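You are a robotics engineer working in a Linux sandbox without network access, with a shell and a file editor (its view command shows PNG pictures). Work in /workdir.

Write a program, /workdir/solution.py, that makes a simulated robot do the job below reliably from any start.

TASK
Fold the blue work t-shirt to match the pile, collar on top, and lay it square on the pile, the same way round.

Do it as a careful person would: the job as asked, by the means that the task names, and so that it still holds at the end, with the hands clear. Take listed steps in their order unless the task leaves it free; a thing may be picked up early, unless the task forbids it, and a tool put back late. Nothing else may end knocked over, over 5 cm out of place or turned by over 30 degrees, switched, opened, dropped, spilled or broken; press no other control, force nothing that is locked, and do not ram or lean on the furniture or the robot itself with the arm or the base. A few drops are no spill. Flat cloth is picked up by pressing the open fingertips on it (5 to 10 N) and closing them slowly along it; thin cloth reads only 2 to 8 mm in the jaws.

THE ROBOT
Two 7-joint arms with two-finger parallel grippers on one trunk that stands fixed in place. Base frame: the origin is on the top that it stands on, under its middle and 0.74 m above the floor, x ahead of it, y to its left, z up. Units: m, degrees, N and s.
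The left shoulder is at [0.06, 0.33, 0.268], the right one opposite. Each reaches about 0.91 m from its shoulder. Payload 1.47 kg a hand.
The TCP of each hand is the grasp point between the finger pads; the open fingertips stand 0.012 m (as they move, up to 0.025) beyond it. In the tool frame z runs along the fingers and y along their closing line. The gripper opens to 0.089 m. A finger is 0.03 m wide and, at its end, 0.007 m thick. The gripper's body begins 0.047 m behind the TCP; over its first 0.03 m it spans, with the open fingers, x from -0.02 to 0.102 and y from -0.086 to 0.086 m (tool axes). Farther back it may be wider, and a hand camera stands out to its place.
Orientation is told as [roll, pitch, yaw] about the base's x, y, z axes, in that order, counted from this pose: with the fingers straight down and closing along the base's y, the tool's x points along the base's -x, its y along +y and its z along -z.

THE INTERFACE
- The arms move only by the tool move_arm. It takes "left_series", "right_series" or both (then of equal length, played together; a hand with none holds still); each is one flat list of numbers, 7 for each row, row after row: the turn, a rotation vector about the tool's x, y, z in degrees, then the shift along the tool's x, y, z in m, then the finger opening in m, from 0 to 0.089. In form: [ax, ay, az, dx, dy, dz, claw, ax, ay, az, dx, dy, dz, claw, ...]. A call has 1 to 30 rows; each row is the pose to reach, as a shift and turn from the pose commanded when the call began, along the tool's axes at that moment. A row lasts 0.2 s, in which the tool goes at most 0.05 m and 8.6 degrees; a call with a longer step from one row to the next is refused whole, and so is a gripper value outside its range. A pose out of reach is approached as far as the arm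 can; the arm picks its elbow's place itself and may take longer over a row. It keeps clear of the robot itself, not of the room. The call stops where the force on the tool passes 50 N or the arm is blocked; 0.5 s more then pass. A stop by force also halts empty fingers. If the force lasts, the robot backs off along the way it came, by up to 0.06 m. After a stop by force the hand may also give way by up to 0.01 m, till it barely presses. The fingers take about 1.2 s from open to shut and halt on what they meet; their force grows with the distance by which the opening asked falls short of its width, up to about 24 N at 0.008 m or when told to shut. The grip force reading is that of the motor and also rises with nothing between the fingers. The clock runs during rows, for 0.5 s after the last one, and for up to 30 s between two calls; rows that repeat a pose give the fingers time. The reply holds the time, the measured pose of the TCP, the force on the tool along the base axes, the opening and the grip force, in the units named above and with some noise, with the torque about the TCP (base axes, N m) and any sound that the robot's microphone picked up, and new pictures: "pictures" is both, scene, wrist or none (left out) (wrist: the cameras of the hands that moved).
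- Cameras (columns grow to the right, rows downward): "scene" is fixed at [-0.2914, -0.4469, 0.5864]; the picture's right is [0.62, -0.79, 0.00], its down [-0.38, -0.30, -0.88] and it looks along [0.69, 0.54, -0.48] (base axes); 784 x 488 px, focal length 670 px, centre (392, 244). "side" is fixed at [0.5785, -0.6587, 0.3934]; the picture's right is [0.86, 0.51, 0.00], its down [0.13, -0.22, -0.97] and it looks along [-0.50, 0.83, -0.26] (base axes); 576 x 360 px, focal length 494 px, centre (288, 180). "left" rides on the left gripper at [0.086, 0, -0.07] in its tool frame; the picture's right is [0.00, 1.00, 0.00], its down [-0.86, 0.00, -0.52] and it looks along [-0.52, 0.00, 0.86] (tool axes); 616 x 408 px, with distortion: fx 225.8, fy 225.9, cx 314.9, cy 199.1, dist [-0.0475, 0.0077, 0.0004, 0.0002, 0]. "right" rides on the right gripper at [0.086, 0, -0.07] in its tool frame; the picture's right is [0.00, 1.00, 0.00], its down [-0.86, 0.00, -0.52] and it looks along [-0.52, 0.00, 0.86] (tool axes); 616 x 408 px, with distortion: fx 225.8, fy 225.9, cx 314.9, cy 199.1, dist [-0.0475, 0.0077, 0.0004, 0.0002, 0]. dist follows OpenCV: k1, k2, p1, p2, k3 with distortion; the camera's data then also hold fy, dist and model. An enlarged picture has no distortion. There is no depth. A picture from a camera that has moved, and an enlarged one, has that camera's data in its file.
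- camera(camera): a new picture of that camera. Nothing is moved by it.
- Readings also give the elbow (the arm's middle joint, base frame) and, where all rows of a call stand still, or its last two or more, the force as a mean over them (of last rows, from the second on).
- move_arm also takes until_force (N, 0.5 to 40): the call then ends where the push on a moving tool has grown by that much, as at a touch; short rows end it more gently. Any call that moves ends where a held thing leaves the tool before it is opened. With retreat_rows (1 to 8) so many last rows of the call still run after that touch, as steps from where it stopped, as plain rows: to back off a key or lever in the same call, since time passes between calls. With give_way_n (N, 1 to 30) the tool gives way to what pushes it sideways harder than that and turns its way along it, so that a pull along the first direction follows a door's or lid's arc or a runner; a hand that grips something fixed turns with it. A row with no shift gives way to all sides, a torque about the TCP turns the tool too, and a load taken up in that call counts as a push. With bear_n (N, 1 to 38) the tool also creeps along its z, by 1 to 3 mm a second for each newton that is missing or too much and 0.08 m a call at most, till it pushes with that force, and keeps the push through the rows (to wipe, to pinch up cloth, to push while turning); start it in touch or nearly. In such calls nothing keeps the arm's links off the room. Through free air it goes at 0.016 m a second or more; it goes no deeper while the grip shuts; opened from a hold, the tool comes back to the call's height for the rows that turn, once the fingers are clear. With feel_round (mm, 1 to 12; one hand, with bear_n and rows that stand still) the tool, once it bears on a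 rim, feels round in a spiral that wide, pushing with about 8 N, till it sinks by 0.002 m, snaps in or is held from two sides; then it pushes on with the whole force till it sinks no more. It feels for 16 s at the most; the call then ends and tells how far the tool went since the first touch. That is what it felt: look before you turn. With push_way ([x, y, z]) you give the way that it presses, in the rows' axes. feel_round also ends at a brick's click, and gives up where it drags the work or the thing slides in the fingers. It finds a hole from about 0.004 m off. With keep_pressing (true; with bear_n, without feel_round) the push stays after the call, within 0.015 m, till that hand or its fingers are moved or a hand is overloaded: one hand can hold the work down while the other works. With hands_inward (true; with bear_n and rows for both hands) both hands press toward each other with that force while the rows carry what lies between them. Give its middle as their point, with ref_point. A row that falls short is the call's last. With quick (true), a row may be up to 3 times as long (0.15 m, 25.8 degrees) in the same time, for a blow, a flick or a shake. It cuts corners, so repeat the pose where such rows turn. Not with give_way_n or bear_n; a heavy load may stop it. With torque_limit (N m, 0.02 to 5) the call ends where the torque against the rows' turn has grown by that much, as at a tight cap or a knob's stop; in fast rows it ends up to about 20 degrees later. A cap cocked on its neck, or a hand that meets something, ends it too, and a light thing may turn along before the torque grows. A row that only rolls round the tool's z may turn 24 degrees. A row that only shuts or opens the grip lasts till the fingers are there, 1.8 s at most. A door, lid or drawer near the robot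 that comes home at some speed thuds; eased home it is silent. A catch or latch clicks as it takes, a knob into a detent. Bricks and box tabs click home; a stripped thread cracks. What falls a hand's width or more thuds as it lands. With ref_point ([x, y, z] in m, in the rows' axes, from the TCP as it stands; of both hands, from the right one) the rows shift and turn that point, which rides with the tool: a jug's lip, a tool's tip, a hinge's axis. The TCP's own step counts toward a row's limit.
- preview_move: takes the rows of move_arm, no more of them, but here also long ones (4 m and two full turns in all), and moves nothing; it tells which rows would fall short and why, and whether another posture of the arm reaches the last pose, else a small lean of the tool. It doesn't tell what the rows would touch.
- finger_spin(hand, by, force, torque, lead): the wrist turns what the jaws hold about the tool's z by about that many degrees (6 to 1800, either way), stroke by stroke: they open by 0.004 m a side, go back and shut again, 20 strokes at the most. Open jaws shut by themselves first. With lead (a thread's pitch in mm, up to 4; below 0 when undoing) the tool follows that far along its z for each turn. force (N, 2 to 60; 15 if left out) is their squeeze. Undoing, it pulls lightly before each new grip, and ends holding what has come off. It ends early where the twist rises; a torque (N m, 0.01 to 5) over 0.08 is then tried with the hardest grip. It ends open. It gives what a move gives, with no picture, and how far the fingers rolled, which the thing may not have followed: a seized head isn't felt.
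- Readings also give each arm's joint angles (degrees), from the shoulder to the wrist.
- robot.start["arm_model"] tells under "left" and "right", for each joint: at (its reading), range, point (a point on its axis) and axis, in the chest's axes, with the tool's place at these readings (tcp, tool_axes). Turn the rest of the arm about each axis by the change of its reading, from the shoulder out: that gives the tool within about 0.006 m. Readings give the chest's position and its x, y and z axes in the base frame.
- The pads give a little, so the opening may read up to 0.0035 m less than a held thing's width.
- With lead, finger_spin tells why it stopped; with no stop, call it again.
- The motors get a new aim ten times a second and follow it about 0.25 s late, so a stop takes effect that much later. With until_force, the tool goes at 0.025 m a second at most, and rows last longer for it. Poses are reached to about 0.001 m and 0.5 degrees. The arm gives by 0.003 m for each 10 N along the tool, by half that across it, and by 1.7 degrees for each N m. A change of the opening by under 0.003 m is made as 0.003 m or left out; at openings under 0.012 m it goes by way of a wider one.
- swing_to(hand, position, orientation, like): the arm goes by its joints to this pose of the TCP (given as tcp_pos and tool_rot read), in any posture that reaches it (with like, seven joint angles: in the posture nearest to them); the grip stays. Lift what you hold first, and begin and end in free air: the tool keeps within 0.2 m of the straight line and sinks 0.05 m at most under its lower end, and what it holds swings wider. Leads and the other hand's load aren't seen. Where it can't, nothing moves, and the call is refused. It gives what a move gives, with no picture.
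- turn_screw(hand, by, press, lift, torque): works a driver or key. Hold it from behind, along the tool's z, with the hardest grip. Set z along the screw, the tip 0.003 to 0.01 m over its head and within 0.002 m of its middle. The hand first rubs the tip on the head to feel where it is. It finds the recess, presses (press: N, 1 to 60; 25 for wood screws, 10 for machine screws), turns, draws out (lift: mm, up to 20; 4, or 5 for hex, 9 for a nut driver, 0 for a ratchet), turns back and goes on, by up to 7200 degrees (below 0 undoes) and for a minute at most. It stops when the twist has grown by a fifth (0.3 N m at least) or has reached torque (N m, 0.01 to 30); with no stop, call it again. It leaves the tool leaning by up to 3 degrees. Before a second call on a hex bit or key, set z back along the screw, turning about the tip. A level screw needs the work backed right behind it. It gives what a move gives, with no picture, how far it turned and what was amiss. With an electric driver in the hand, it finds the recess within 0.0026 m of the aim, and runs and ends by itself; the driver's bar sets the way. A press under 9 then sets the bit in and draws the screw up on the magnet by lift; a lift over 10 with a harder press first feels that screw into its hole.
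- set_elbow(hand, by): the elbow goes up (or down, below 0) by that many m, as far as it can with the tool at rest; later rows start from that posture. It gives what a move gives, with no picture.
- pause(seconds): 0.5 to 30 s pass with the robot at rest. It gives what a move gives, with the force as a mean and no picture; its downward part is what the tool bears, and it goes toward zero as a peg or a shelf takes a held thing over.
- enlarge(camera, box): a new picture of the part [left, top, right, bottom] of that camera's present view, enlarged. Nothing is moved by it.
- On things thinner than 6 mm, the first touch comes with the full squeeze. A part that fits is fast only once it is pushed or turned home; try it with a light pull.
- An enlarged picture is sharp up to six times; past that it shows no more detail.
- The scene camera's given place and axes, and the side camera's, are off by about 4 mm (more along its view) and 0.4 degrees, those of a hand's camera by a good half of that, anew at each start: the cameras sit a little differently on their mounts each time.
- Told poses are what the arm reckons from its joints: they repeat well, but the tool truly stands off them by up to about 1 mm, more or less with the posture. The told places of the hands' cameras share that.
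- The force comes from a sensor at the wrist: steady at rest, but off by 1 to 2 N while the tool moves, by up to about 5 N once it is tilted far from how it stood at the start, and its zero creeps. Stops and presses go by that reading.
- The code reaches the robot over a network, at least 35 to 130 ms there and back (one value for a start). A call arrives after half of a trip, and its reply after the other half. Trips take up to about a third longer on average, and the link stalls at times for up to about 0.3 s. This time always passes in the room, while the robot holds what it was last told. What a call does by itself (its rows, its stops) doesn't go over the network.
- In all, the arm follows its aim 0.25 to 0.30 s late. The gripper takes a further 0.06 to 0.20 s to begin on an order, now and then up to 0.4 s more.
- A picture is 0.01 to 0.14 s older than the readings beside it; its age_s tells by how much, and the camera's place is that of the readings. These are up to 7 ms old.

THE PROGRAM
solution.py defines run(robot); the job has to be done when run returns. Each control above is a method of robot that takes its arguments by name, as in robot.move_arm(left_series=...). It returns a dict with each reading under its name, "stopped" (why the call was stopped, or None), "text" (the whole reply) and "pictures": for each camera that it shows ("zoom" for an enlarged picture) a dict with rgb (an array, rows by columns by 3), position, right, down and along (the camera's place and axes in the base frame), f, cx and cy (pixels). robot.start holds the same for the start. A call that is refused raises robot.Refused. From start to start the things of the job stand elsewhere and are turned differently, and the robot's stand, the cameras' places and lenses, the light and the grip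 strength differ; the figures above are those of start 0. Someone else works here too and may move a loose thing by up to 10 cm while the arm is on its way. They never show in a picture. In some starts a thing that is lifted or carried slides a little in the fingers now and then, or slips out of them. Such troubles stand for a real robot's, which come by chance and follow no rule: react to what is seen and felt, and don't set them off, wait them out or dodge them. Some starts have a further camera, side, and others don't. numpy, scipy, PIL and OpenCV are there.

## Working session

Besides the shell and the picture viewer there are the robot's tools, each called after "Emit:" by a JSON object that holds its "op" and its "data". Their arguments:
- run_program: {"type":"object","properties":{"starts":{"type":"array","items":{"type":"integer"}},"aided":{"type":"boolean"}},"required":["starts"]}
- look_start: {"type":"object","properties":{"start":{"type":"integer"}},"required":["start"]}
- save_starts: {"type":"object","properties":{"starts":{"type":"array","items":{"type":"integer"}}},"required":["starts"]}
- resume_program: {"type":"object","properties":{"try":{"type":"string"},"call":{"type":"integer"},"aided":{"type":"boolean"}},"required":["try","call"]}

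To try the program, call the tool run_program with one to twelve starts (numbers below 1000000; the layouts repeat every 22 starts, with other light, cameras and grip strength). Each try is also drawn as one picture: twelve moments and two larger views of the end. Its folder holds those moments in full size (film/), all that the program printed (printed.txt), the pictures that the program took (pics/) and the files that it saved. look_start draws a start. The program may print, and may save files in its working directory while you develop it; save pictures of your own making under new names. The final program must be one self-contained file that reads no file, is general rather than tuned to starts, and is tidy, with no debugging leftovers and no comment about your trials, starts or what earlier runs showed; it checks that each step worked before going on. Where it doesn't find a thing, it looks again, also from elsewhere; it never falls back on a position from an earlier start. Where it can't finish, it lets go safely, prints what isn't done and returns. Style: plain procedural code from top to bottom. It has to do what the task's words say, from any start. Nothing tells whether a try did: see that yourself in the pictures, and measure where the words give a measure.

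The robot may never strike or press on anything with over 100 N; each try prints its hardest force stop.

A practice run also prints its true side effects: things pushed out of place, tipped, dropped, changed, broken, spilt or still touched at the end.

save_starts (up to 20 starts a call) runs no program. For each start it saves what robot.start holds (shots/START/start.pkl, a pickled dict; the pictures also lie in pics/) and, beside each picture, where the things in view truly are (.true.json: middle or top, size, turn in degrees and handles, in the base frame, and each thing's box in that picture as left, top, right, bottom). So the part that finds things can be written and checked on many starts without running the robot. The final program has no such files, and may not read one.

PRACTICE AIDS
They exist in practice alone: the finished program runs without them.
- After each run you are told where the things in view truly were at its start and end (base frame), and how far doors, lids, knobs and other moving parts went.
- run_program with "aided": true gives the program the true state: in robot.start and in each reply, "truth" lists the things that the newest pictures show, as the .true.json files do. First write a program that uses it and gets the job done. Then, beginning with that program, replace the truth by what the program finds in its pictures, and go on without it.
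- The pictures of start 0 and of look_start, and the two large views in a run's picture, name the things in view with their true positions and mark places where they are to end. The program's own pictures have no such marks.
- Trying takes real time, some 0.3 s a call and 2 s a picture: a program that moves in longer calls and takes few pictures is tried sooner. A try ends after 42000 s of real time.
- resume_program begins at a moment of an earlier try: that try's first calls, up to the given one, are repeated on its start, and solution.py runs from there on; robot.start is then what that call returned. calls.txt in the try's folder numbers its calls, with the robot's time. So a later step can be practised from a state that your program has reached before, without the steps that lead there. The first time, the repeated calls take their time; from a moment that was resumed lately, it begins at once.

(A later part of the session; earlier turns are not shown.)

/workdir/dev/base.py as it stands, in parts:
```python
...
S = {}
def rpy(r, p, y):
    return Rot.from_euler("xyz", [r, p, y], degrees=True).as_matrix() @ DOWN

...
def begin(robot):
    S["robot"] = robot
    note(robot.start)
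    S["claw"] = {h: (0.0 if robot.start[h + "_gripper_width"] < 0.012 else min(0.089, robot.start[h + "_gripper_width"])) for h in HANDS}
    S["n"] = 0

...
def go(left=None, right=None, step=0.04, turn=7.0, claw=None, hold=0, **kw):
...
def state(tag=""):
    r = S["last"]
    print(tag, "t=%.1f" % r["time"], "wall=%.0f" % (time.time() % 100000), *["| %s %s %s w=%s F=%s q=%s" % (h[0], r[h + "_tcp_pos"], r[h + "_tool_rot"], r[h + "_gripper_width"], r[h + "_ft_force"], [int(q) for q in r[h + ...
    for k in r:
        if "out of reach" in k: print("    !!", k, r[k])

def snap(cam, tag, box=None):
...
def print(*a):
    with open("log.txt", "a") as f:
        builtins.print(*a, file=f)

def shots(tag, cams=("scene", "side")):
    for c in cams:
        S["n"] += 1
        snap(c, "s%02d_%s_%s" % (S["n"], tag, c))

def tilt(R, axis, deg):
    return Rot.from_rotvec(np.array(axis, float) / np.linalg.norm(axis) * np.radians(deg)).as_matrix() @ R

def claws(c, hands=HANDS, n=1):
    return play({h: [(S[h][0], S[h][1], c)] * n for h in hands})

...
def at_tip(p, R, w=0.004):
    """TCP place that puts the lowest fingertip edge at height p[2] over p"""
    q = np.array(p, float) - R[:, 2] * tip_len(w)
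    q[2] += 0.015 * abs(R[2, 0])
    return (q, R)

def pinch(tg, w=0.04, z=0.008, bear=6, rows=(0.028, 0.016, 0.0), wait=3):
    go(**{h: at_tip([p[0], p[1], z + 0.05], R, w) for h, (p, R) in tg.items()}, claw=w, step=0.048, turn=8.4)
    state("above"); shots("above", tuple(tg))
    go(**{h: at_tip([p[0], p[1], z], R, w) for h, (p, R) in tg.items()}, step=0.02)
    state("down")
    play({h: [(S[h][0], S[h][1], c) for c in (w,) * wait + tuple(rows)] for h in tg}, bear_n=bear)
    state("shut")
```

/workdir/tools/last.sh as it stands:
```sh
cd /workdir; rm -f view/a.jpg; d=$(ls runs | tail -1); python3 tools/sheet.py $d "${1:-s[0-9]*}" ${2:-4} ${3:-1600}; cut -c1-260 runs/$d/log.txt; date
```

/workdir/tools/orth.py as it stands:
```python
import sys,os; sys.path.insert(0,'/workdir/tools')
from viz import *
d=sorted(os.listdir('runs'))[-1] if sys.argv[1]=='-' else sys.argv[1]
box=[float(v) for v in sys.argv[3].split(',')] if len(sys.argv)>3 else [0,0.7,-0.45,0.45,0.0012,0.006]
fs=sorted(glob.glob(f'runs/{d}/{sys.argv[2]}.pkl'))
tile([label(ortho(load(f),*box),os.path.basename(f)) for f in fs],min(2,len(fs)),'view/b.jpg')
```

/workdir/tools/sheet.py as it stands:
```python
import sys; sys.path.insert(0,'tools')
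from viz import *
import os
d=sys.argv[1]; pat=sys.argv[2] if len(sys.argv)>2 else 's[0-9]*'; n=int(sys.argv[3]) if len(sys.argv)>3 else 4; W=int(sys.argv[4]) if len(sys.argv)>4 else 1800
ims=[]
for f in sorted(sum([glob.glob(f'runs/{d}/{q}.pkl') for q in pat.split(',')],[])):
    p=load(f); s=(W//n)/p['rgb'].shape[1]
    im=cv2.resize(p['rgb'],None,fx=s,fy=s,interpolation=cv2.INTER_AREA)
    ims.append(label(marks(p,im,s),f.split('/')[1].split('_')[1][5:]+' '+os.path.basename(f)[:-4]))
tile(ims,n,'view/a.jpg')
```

```bash
cd /workdir; bash tools/last.sh; python3 tools/orth.py - '*top_left*'
```

```text
above t=63.2 wall=40100 | l [0.2075, 0.2044, 0.0863] [-0.1, -17.8, 90.2] w=0.0396 F=[0.3, -0.1, 0.0] q=[51, -31, 0, 170, -13, 56, -29] | r [0.2075, -0.2016, 0.0857] [-0.4, -18.0, -90.0] w=0.0393 F=[0.0, -0.7, -0.3] q=[61, -31, -11, 168, -19, 58, -24]
    truth s01_above_left [0.406, -0.006, 0.009] 0.039 [[0.187, 0.237, 0.002], [0.187, -0.233, 0.002], [0.418, -0.357, 0.018], [0.426, 0.329, 0.025]] 0.53 [0.531, -0.011, 0.009]
down t=64.9 wall=40108 | l [0.2066, 0.2047, 0.0347] [0.3, -18.3, 89.7] w=0.0393 F=[0.4, 0.1, 0.2] q=[49, -18, 0, 172, -16, 42, -26] | r [0.2067, -0.202, 0.0355] [0.1, -17.8, -90.1] w=0.0396 F=[0.1, -0.4, 0.0] q=[60, -19, -11, 171, -22, 43, -21]
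shut t=68.6 wall=40166 | l [0.2073, 0.2063, 0.0293] [0.1, -17.8, 90.0] w=0.0036 F=[-1.3, -0.4, 6.7] q=[48, -17, 0, 172, -17, 40, -25] | r [0.2083, -0.2032, 0.0306] [0.4, -17.9, -90.1] w=0.0032 F=[0.8, -1.3, 6.9] q=[59, -17, -11, 171, -23, 41, -21]
at t=71.5 wall=40209 | l [0.2989, 0.2143, 0.273] [0.0, -0.5, 89.7] w=0.0036 F=[0.1, -0.2, -0.3] q=[44, -44, -13, 145, -10, 78, -53] | r [0.2985, -0.2174, 0.2709] [-0.3, -0.3, -89.9] w=0.0032 F=[-0.3, 0.3, -1.2] q=[54, -46, -21, 145, -15, 80, -47]
    truth s03_lift_left [0.406, -0.007, 0.062] 0.269 [[0.299, 0.239, 0.238], [0.284, -0.217, 0.227], [0.409, -0.352, 0.014], [0.428, 0.329, 0.025]] 0.36 [0.512, -0.012, 0.005]
at t=75.6 wall=40268 | l [0.5385, 0.2168, 0.7215] [-60.0, 0.2, 90.0] w=0.0036 F=[-0.2, 0.7, -0.2] q=[41, -16, -14, 79, -29, 61, -63] | r [0.5386, -0.2179, 0.7228] [60.2, 0.2, -90.5] w=0.0027 F=[-0.5, 1.2, 0.5] q=[54, -17, -22, 78, -35, 63, -60]
    truth s05_hang_scene [0.571, -0.011, 0.395] 0.722 [[0.568, 0.243, 0.702], [0.561, -0.221, 0.685], [0.561, -0.235, 0.197], [0.555, 0.238, 0.189]] 0.1 [0.56, -0.024, 0.082]
    truth s06_hang_side [0.565, -0.011, 0.395] 0.722 [[0.568, 0.243, 0.702], [0.561, -0.221, 0.685], [0.559, -0.246, 0.198], [0.555, 0.24, 0.189]] 0.09 [0.544, -0.024, 0.083]
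    truth s07_hang_left [0.564, -0.011, 0.395] 0.722 [[0.568, 0.243, 0.702], [0.561, -0.221, 0.685], [0.558, -0.249, 0.198], [0.558, 0.242, 0.189]] 0.1 [0.539, -0.024, 0.084]
at t=79.4 wall=40323 | l [0.3255, 0.2151, 0.4443] [-10.2, -0.1, 90.1] w=0.0036 F=[0.2, 0.1, -0.2] q=[44, -39, -8, 116, -11, 94, -54] | r [0.3257, -0.2152, 0.4454] [10.0, 0.1, -89.9] w=0.0027 F=[0.0, 0.3, -0.3] q=[55, -41, -14, 116, -16, 96, -49]
at t=80.9 wall=40345 | l [0.4302, 0.2152, 0.3338] [0.1, 0.0, 90.0] w=0.0036 F=[-0.1, -0.1, -0.3] q=[44, -19, -22, 117, -7, 80, -65] | r [0.4293, -0.2153, 0.3339] [0.0, -0.2, -89.9] w=0.0027 F=[-0.2, 0.4, -0.8] q=[56, -21, -32, 117, -11, 81, -61]
at t=83.5 wall=40384 | l [0.1991, 0.2139, 0.1054] [0.1, 0.0, 89.9] w=0.0036 F=[0.0, -0.1, 0.1] q=[45, -60, -8, 180, -8, 60, -44] | r [0.1993, -0.2144, 0.1052] [-0.2, 0.3, -89.9] w=0.0027 F=[0.0, 0.1, -0.4] q=[51, -62, -17, 180, -17, 61, -38]
open t=86.4 wall=40423 | l [0.2003, 0.2068, 0.0485] [0.1, -19.9, 90.1] w=0.0296 F=[0.4, 0.0, 0.4] q=[47, -22, 6, 171, -12, 47, -27] | r [0.2007, -0.2063, 0.0491] [0.1, -20.1, -90.0] w=0.0296 F=[-0.2, -0.8, 0.0] q=[58, -22, -6, 171, -19, 48, -22]
at t=87.9 wall=40438 | l [0.2393, 0.2153, 0.1747] [-0.2, 0.1, 89.8] w=0.0296 F=[-0.2, 0.2, 0.1] q=[44, -56, -11, 167, -9, 68, -48] | r [0.2394, -0.2159, 0.1739] [0.1, -0.1, -90.3] w=0.0296 F=[-0.4, 0.4, -0.1] q=[51, -57, -18, 166, -16, 70, -42]
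top t=91.6 wall=40441 | l [0.4009, 0.1693, 0.4991] [0.0, 12.1, -179.9] w=0.0296 F=[0.1, 0.1, 0.0] q=[18, -20, 7, 95, -2, 94, 25] | r [0.3999, -0.1692, 0.4998] [0.1, 11.9, -179.7] w=0.0296 F=[-0.1, 0.7, -0.1] q=[30, -20, 0, 94, -6, 95, 28]
    truth s08_top_left [0.363, -0.008, 0.01] 0.062 [[0.172, 0.244, 0.002], [0.17, -0.217, 0.002], [0.409, -0.224, 0.001], [0.402, 0.233, 0.001]] 0.54 [0.563, -0.018, 0.002]
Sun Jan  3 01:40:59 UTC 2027
```

View /workdir/view/a.jpg

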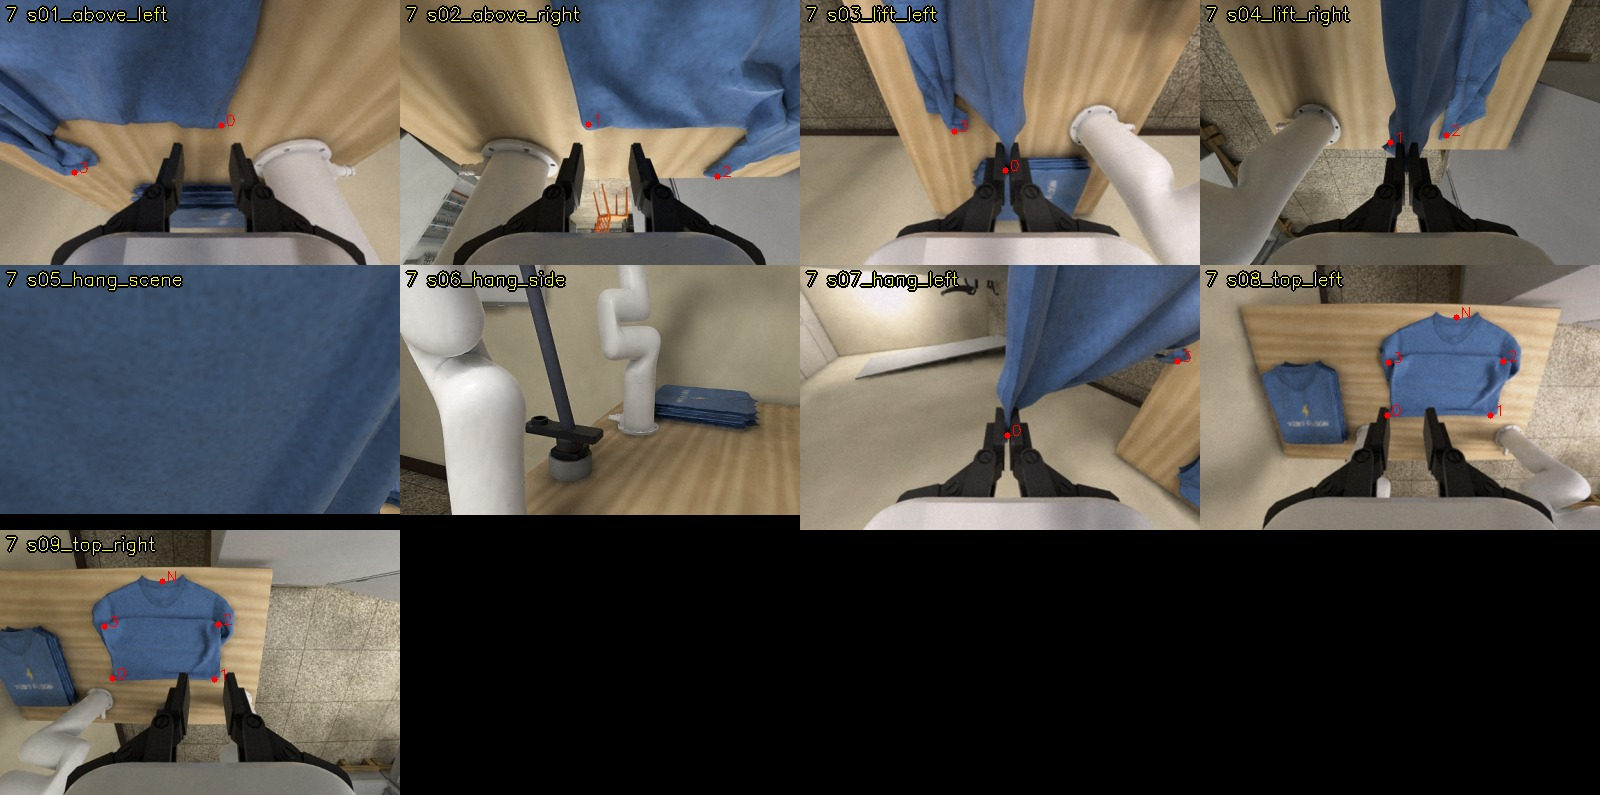

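View /workdir/view/b.jpg

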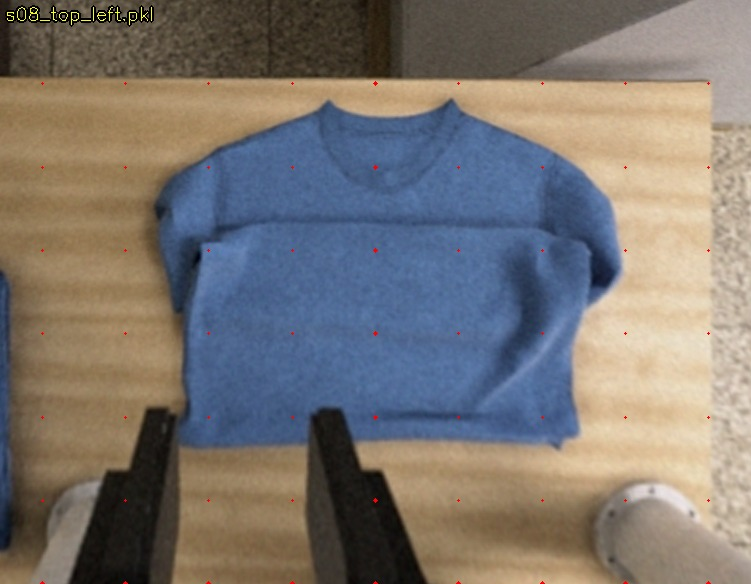

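```bash
cd /workdir; cat >> dev/base.py <<'E'

def project(p,P):
    d=np.asarray(P)-p['position']; z=d@p['along']; x=(d@p['right'])/np.maximum(z,1e-6); y=(d@p['down'])/np.maximum(z,1e-6)
    bad=(z<=0.01)|(x*x+y*y>4)
    if 'dist' in p:
        k1,k2,p1,p2,k3=p['dist']; r=np.minimum(x*x+y*y,9); g=1+k1*r+k2*r*r+k3*r**3
        x,y=x*g+2*p1*x*y+p2*(r+2*x*x), y*g+p1*(r+2*y*y)+2*p2*x*y
    u=p['cx']+p['f']*x; v=p['cy']+p.get('fy',p['f'])*y
    return np.where(bad,-1e4,u),np.where(bad,-1e4,v)

def rect(tag, z=0.01):
    go(left=([0.45, 0.3, 0.5], rpy(0, 15, 180)), right=([0.45, -0.0, 0.5], rpy(0, 15, 180)), step=0.048, turn=8.4)
    S["n"] += 1
    p = snap("right", "s%02d_%s_top" % (S["n"], tag), [135, 70, 495, 310])
    X, Y = np.meshgrid(np.arange(0.1, 0.62, 0.002), np.arange(-0.4, 0.41, 0.002), indexing="ij")
    u, v = project(p, np.stack([X, Y, X * 0 + z], -1))
    im = cv2.remap(p["rgb"], (u - .5).astype("f4"), (v - .5).astype("f4"), 1).astype(float)
    m = ((im[..., 2] - im[..., 0]) / (im[..., 2] + im[..., 0] + 20) > 0.15).astype("u1")
    n, lab, st, _ = cv2.connectedComponentsWithStats(m)
    m = lab == 1 + np.argmax(st[1:, 4])
    P = np.stack([X[m], Y[m]], -1).astype("f4")
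    print("rect", tag, cv2.minAreaRect(P), m.sum() * 4e-6)
    return P
E
cat > dev/e3.py <<'E'

def run(robot):
    begin(robot)
    go(left=([0.3, 0.25, 0.25], rpy(0, 0, 180)), right=([0.45, -0.1, 0.25], rpy(0, 0, -90)), step=0.048, turn=8.4)
    pinch({"left": ([0.19, 0.13], rpy(0, 0, 180)), "right": ([0.528, 0.117], rpy(0, 0, 0))})
    def both(c, z, ang, d, yl=180, yr=0, **kw):
        e = np.array([np.cos(np.radians(ang)), np.sin(np.radians(ang))])
        a, b = np.array(c) - e * d / 2, np.array(c) + e * d / 2
        go(left=at_tip([*a, z], rpy(0, 0, yl + ang)), right=at_tip([*b, z], rpy(0, 0, yr + ang)), **kw)
        state("at")
    both([0.36, 0.08], 0.25, -15, 0.42); shots("lift", ("scene",))
    both([0.37, 0.03], 0.42, -50, 0.57)
    both([0.47, 0.0], 0.51, -90, 0.61, hold=2); shots("hang", ("scene", "side", "left", "right"))
    both([0.24, 0.0], 0.275, -90, 0.61); shots("mid", ("scene", "side"))
    both([0.38, 0.0], 0.15, -90, 0.61); shots("mid2", ("scene", "side"))
    both([0.51, 0.0], 0.015, -90, 0.61)
    claws(0.03)
    both([0.51, 0.0], 0.1, -90, 0.61)
    P = rect("strip"); shots("strip")
    y = (P[:, 1].min() + P[:, 1].max()) / 2
    xs = P[abs(P[:, 1] - y) < 0.02, 0]
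    x0, x1 = xs.min() + 0.022, xs.max() - 0.022
    go(left=([x0, y + 0.1, 0.25], rpy(0, 0, 90)), right=([x1, y - 0.1, 0.25], rpy(0, 0, 180)), step=0.048, turn=8.4)
    pinch({"left": ([x0, y], rpy(0, 0, 0)), "right": ([x1, y], rpy(0, 0, 180))}, z=0.012)
    c = (x0 + x1) / 2; d = x1 - x0
    both([c, y], 0.2, 0, d, 0, 180); shots("half", ("scene",))
    both([c, y - 0.04], 0.37, 0, d, 0, 180, hold=2); shots("half", ("scene", "side", "left", "right"))
    both([c, y + 0.29], 0.02, 0, d, 0, 180)
    claws(0.03)
    both([c, y + 0.29], 0.12, 0, d, 0, 180)
    go(left=([0.3, 0.3, 0.3], rpy(0, 0, 90)), right=([0.5, 0, 0.3], None), step=0.048, turn=8.4)
    rect("pack"); shots("pack")
E
cat dev/base.py dev/e3.py > solution.py; tail -1 runs/010_start7/calls.txt
```

```text
52 91.9 s camera
```

Emit:
{"op": "resume_program", "data": {"try": "010_start7", "call": 52, "aided": true}}

```text
start 7: the program ran to its end; ended at 159 s after 48 calls; force stops 0; side effects: none; picture: runs/011_start7/film.png
truly, at the start (base frame, m): blue work t-shirt middle [0.222, 0.047, 0.019], its own corners (two of the hem, then the upper outer ends) [[0.221, 0.281, 0.002], [0.236, -0.181, 0.002], [0.296, -0.239, 0.013], [0.207, 0.347, 0.017]], the middle of its top edge [0.305, 0.033, 0.038], 30% lying open
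truly, at the end (base frame, m): blue work t-shirt middle [0.383, 0.128, 0.014], its own corners (two of the hem, then the upper outer ends) [[0.477, -0.019, 0.004], [0.232, 0.004, 0.002], [0.284, 0.029, 0.025], [0.398, 0.065, 0.005]], the middle of its top edge [0.398, -0.042, 0.002], 33% lying open
```

```bash
cd /workdir; bash tools/last.sh 's[0-9]*' 5 1900 | sed 's/q=\[[^]]*\]//g'; python3 tools/orth.py - '*_top'
```

```text
above t=98.6 wall=41478 | l [0.1894, 0.1294, 0.0824] [-0.1, -0.2, -179.9] w=0.0396 F=[0.0, 0.0, 0.1]  | r [0.5293, 0.1174, 0.0838] [0.1, 0.1, -0.1] w=0.0396 F=[-0.7, 0.0, -0.5] 
    truth s01_above_left [0.363, -0.008, 0.01] 0.062 [[0.172, 0.244, 0.002], [0.17, -0.217, 0.002], [0.409, -0.224, 0.001], [0.402, 0.233, 0.001]] 0.54 [0.563, -0.018, 0.002]
down t=100.2 wall=41486 | l [0.1898, 0.1294, 0.0325] [0.0, -0.1, -179.9] w=0.0396 F=[0.1, 0.1, 1.0]  | r [0.5286, 0.1164, 0.0327] [-0.1, -0.3, -0.1] w=0.0396 F=[-0.2, 0.0, -0.5] 
shut t=104.1 wall=41539 | l [0.1908, 0.1291, 0.0293] [0.6, 0.3, 179.9] w=0.0044 F=[0.2, 0.5, 6.1]  | r [0.5303, 0.118, 0.0268] [0.3, -0.3, -0.3] w=0.0041 F=[-0.4, -0.6, 6.3] 
at t=107.0 wall=41574 | l [0.1576, 0.1337, 0.2718] [-0.4, -0.1, 165.0] w=0.0041 F=[0.0, 0.0, -0.6]  | r [0.5612, 0.0255, 0.2678] [-0.1, -0.1, -14.9] w=0.0041 F=[-0.1, -0.1, -0.8] 
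    truth s03_lift_scene [0.37, 0.016, 0.082] 0.26 [[0.093, 0.146, 0.173], [0.108, -0.035, 0.002], [0.403, -0.2, 0.001], [0.54, 0.029, 0.032]] 0.4 [0.595, -0.03, 0.132]
at t=109.4 wall=41600 | l [0.1877, 0.2484, 0.4446] [0.2, 0.1, 130.2] w=0.0041 F=[0.3, -0.1, -0.6]  | r [0.5536, -0.1883, 0.4465] [-0.2, -0.1, -50.0] w=0.0041 F=[-0.1, 0.8, -0.9] 
at t=112.2 wall=41627 | l [0.4704, 0.3029, 0.534] [0.1, -0.3, 89.7] w=0.0041 F=[-0.1, -1.5, -0.9]  | r [0.471, -0.3047, 0.5336] [-0.3, 0.0, -89.8] w=0.0041 F=[-0.1, 1.5, -1.0] 
    truth s04_hang_scene [0.468, -0.021, 0.338] 0.521 [[0.491, 0.33, 0.414], [0.434, 0.325, 0.164], [0.454, -0.186, 0.031], [0.5, -0.195, 0.313]] 0.1 [0.468, -0.329, 0.383]
    truth s05_hang_side [0.469, -0.021, 0.338] 0.522 [[0.491, 0.33, 0.414], [0.453, 0.328, 0.163], [0.452, -0.186, 0.031], [0.498, -0.195, 0.312]] 0.1 [0.466, -0.329, 0.383]
    truth s06_hang_left [0.47, -0.021, 0.338] 0.522 [[0.492, 0.33, 0.414], [0.475, 0.327, 0.163], [0.45, -0.186, 0.031], [0.501, -0.195, 0.313]] 0.1 [0.466, -0.329, 0.383]
    truth s07_hang_right [0.471, -0.021, 0.338] 0.522 [[0.493, 0.33, 0.414], [0.481, 0.326, 0.163], [0.45, -0.185, 0.031], [0.502, -0.195, 0.313]] 0.1 [0.466, -0.329, 0.383]
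at t=115.4 wall=41661 | l [0.2389, 0.3046, 0.2991] [0.0, 0.3, 90.0] w=0.0041 F=[0.0, -1.8, -0.5]  | r [0.241, -0.3041, 0.2976] [0.1, 0.0, -90.3] w=0.0041 F=[-0.1, 1.6, -1.1] 
    truth s08_mid_scene [0.269, -0.02, 0.125] 0.287 [[0.264, 0.331, 0.181], [0.297, 0.327, 0.002], [0.444, -0.176, 0.005], [0.281, -0.193, 0.079]] 0.26 [0.245, -0.329, 0.148]
    truth s09_mid_side [0.268, -0.02, 0.125] 0.287 [[0.262, 0.331, 0.18], [0.297, 0.327, 0.002], [0.444, -0.176, 0.005], [0.291, -0.195, 0.082]] 0.26 [0.244, -0.329, 0.148]
at t=117.4 wall=41685 | l [0.38, 0.3059, 0.1755] [0.1, -0.1, 90.1] w=0.0041 F=[-0.2, -1.3, -0.3]  | r [0.3804, -0.3049, 0.1751] [0.0, -0.1, -89.6] w=0.0041 F=[-0.1, 1.7, -1.4] 
    truth s10_mid2_scene [0.34, -0.02, 0.049] 0.163 [[0.385, 0.331, 0.055], [0.299, 0.326, 0.001], [0.444, -0.176, 0.005], [0.306, -0.192, 0.015]] 0.35 [0.341, -0.33, 0.036]
    truth s11_mid2_side [0.34, -0.02, 0.049] 0.163 [[0.399, 0.33, 0.056], [0.299, 0.326, 0.001], [0.444, -0.176, 0.005], [0.306, -0.192, 0.015]] 0.35 [0.34, -0.33, 0.036]
at t=119.5 wall=41710 | l [0.5107, 0.3048, 0.0401] [0.0, -0.2, 90.1] w=0.0041 F=[-0.6, -1.0, 1.0]  | r [0.5103, -0.3048, 0.0404] [0.2, 0.3, -90.1] w=0.0041 F=[-0.3, 1.0, -0.4] 
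at t=123.2 wall=41746 | l [0.5099, 0.3049, 0.1236] [0.0, -0.1, 90.1] w=0.0299 F=[-0.3, -0.7, -0.4]  | r [0.5102, -0.3062, 0.1252] [0.0, -0.2, -90.1] w=0.0299 F=[-0.1, 0.0, -0.7] 
    truth s12_strip_top [0.396, -0.017, 0.007] 0.026 [[0.452, 0.333, 0.013], [0.308, 0.326, 0.001], [0.459, -0.167, 0.006], [0.337, -0.19, 0.013]] 0.51 [0.396, -0.324, 0.002]
rect strip ((0.39744919538497925, -0.001448512077331543), (0.6821862459182739, 0.2727810740470886), 89.58179473876953) 0.1661
above t=132.5 wall=41763 | l [0.2842, -0.0006, 0.0865] [0.2, -0.2, -0.1] w=0.0399 F=[-0.2, -0.1, 0.1]  | r [0.5036, -0.0001, 0.0864] [-0.1, 0.0, -179.8] w=0.0399 F=[0.2, 0.3, -0.8] 
down t=134.1 wall=41768 | l [0.2839, -0.0013, 0.0352] [-0.2, 0.0, 0.0] w=0.0399 F=[-0.1, 0.3, 0.2]  | r [0.5047, -0.0014, 0.0362] [-0.1, -0.1, 179.7] w=0.0399 F=[0.1, 0.0, -0.3] 
shut t=142.0 wall=41865 | l [0.2843, -0.0024, 0.0292] [-0.6, 0.1, 0.2] w=0.0048 F=[0.2, 0.1, 5.8]  | r [0.5061, -0.0004, 0.0288] [-0.1, 0.1, 179.8] w=0.0036 F=[-1.0, -0.6, 6.4] 
at t=143.7 wall=41888 | l [0.2829, -0.0012, 0.2219] [0.4, -0.1, -0.4] w=0.0041 F=[0.2, 0.1, 0.1]  | r [0.502, -0.0024, 0.2207] [0.0, -0.2, 179.8] w=0.0036 F=[0.4, 0.3, -1.2] 
    truth s17_half_scene [0.389, 0.004, 0.067] 0.212 [[0.455, 0.205, 0.013], [0.32, 0.208, 0.002], [0.428, -0.018, 0.006], [0.329, -0.061, 0.024]] 0.32 [0.388, -0.19, 0.002]
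at t=146.0 wall=41912 | l [0.2842, -0.0405, 0.3949] [0.0, -0.2, 0.2] w=0.0041 F=[0.2, -0.1, -0.4]  | r [0.504, -0.0408, 0.3951] [0.2, 0.1, -179.7] w=0.0036 F=[0.1, 0.3, -0.9] 
    truth s18_half_scene [0.38, -0.036, 0.209] 0.385 [[0.475, -0.019, 0.039], [0.225, 0.006, 0.032], [0.279, -0.022, 0.103], [0.396, -0.035, 0.133]] 0.1 [0.397, -0.059, 0.054]
    truth s19_half_side [0.379, -0.041, 0.209] 0.385 [[0.475, -0.025, 0.038], [0.221, -0.005, 0.032], [0.28, -0.028, 0.102], [0.396, -0.043, 0.133]] 0.11 [0.397, -0.076, 0.055]
    truth s20_half_left [0.38, -0.043, 0.209] 0.385 [[0.475, -0.031, 0.038], [0.228, -0.009, 0.03], [0.281, -0.035, 0.102], [0.396, -0.046, 0.132]] 0.1 [0.398, -0.083, 0.056]
    truth s21_half_right [0.38, -0.044, 0.209] 0.385 [[0.475, -0.034, 0.038], [0.231, -0.011, 0.03], [0.282, -0.037, 0.102], [0.396, -0.046, 0.133]] 0.1 [0.398, -0.081, 0.056]
at t=150.3 wall=41965 | l [0.2832, 0.2624, 0.0711] [-0.1, 0.3, 0.1] w=0.0041 F=[0.1, -0.4, 0.2]  | r [0.503, 0.238, 0.099] [-0.1, 0.0, -179.7] w=0.0036 F=[-0.2, -0.1, -0.5] 
    !! right hand out of reach, approached as far as the arm can row 12 (row 12: the arm is stretched; short by 0.038 m and 0.0 degrees)
at t=152.7 wall=41988 | l [0.2834, 0.2762, 0.1076] [-0.2, 0.2, 0.1] w=0.0299 F=[0.1, -0.2, 0.1]  | r [0.5031, 0.2386, 0.1001] [-0.2, 0.1, -179.7] w=0.0296 F=[-0.1, -0.2, -0.7] 
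    !! right hand out of reach, approached as far as the arm can row 1 (row 1: the arm is stretched; short by 0.033 m and 0.0 degrees)
    truth s22_pack_top [0.383, 0.128, 0.014] 0.059 [[0.477, -0.019, 0.004], [0.232, 0.004, 0.002], [0.284, 0.029, 0.025], [0.398, 0.065, 0.005]] 0.33 [0.398, -0.042, 0.002]
rect pack ((0.37868255376815796, 0.1161273941397667), (0.3801776170730591, 0.3508906662464142), 0.7538484930992126) 0.101848
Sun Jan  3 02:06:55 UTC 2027
```

View /workdir/view/a.jpg

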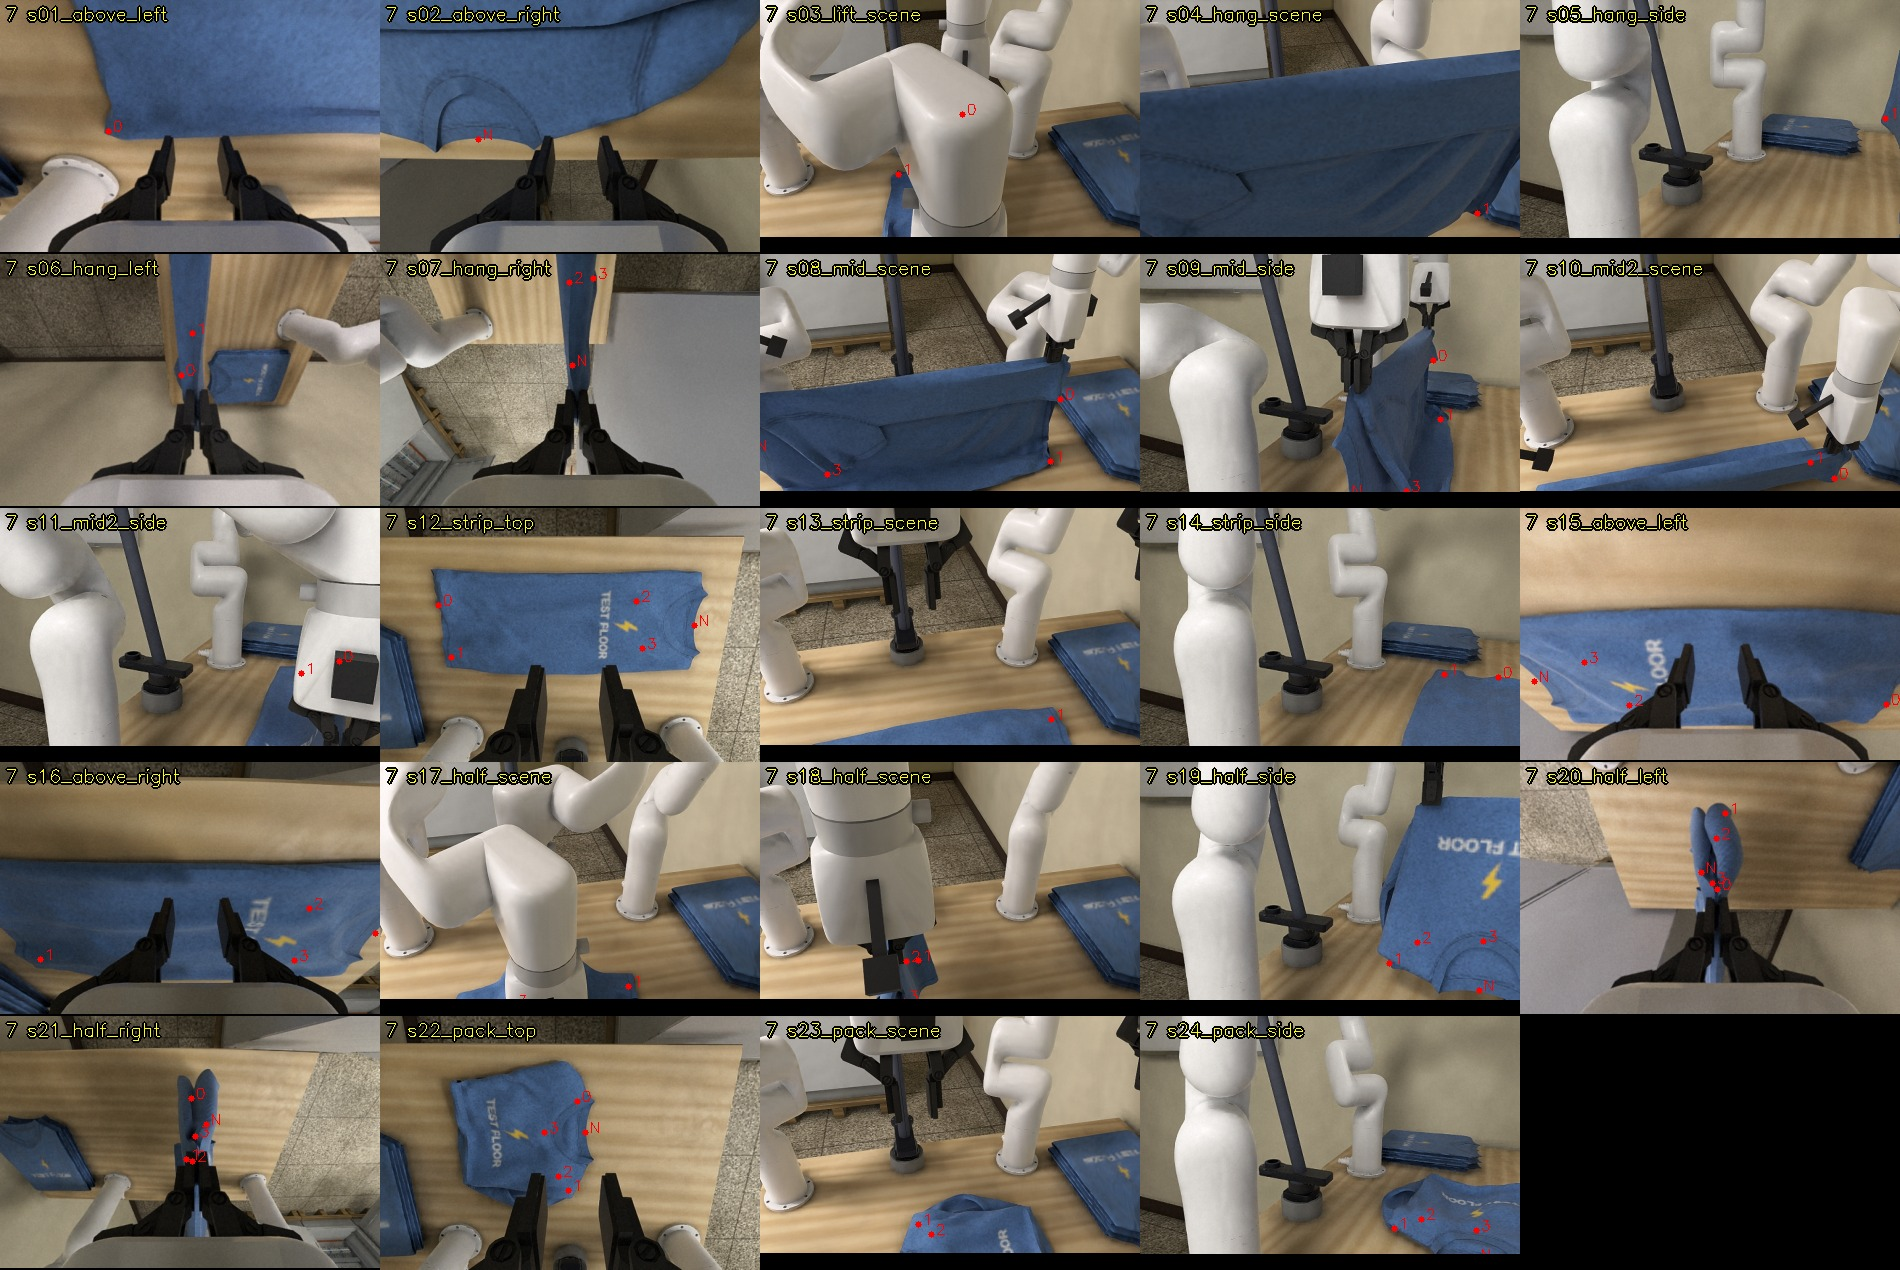

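View /workdir/view/b.jpg

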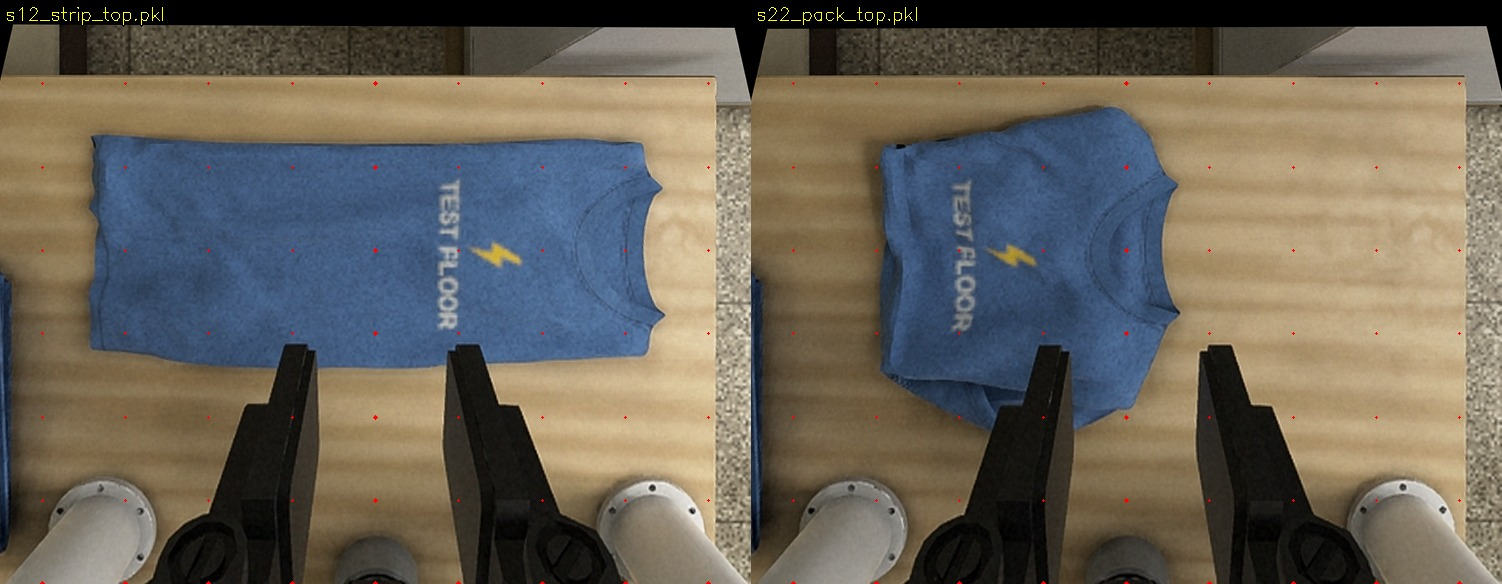

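```bash
cd /workdir
cp dev/e3.py dev/e3_sfold.py; sed -n '72,84p' runs/011_start7/calls.txt | tr '\n' ';'
cat > dev/e3.py <<'E'

def both(c, z, ang, d, lean=0, **kw):
    e = np.array([np.cos(np.radians(ang)), np.sin(np.radians(ang))])
    a, b = np.array(c) - e * d / 2, np.array(c) + e * d / 2
    go(left=at_tip([*a, z], tilt(rpy(0, 0, 180 + ang), [1, 0, 0], -lean)), right=at_tip([*b, z], tilt(rpy(0, 0, 180 + ang), [1, 0, 0], lean)), **kw)
    state("at")

def run(robot):
    begin(robot)
    y, x0, x1 = 0.0, 0.284, 0.504
    go(left=([x0, y + 0.1, 0.25], rpy(0, 0, 180)), right=([x1, y - 0.1, 0.25], rpy(0, 0, 180)), step=0.048, turn=8.4)
    pinch({"left": ([x0, y], rpy(0, 0, 180)), "right": ([x1, y], rpy(0, 0, 180))}, z=0.008)
    c = (x0 + x1) / 2; d = x1 - x0
    both([c, y - 0.15], 0.22, 0, d, 25); shots("tent")
    both([c, y + 0.02], 0.10, 0, d, 25); shots("tent")
    both([c, y + 0.29], 0.06, 0, d, 28)
    both([c, y + 0.32], 0.02, 0, d, 28); shots("tent")
    claws(0.03)
    both([c, y + 0.30], 0.12, 0, d, 28)
    P = rect("pack")
    y0 = np.percentile(P[:, 1], 1.5)
    xs = P[abs(P[:, 1] - y0 - 0.05) < 0.01, 0]
    x0, x1 = xs.min() + 0.025, xs.max() - 0.025
    ya, yb = [P[abs(P[:, 0] - x) < 0.01, 1].min() + 0.04 for x in (x0, x1)]
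    y = (ya + yb) / 2
    go(left=([x0, y + 0.1, 0.25], rpy(0, 0, 180)), right=([x1, y - 0.1, 0.25], rpy(0, 0, 180)), step=0.048, turn=8.4)
    pinch({"left": ([x0, ya], rpy(0, 0, 180)), "right": ([x1, yb], rpy(0, 0, 180))}, z=0.012, w=0.06, rows=(0.045, 0.03, 0.016, 0))
    c = (x0 + x1) / 2; d = x1 - x0
    both([c, y + 0.15], 0.2, 0, d, 15); shots("up", ("scene",))
    both([c, y + 0.15], 0.37, 0, d, 15); shots("up")
    both([0.3, 0.0], 0.37, -90, d, 15, hold=3); shots("turned", ("scene", "side", "left"))
    both([0.26, 0.0], 0.30, -90, d, 15)
    both([0.56, 0.0], 0.025, -90, d, 15)
    claws(0.04)
    both([0.56, 0.0], 0.12, -90, d, 15)
    P = rect("laid"); shots("laid", ("scene",))
    yc = P[:, 1].mean(); x = P[abs(P[:, 1] - yc) < 0.01, 0].min() + 0.025
    go(right=([0.4, -0.3, 0.4], None))
    pinch({"left": ([x, yc], rpy(0, 0, 90))}, z=0.012)
    go(left=at_tip([x - 0.01, yc, 0.02], rpy(0, 0, 90)))
    go(left=at_tip([x - 0.13, yc, 0.02], rpy(0, 0, 90)), step=0.02)
    claws(0.03, ("left",))
    go(left=at_tip([x - 0.1, yc, 0.15], rpy(0, 0, 90)))
    go(left=([0.4, 0.3, 0.4], None))
    rect("dragged"); shots("dragged", ("scene", "side"))
E
cat dev/base.py dev/e3.py > solution.py
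```

```text
72 117.7 s camera;73 119.5 s move_arm;74 121.8 s move_arm;75 123.2 s move_arm;76 126.2 s move_arm;77 126.3 s enlarge;78 126.5 s camera;79 126.7 s camera;80 129.6 s move_arm;81 132.5 s move_arm;82 132.6 s camera;83 132.8 s camera;84 134.1 s move_arm;
```

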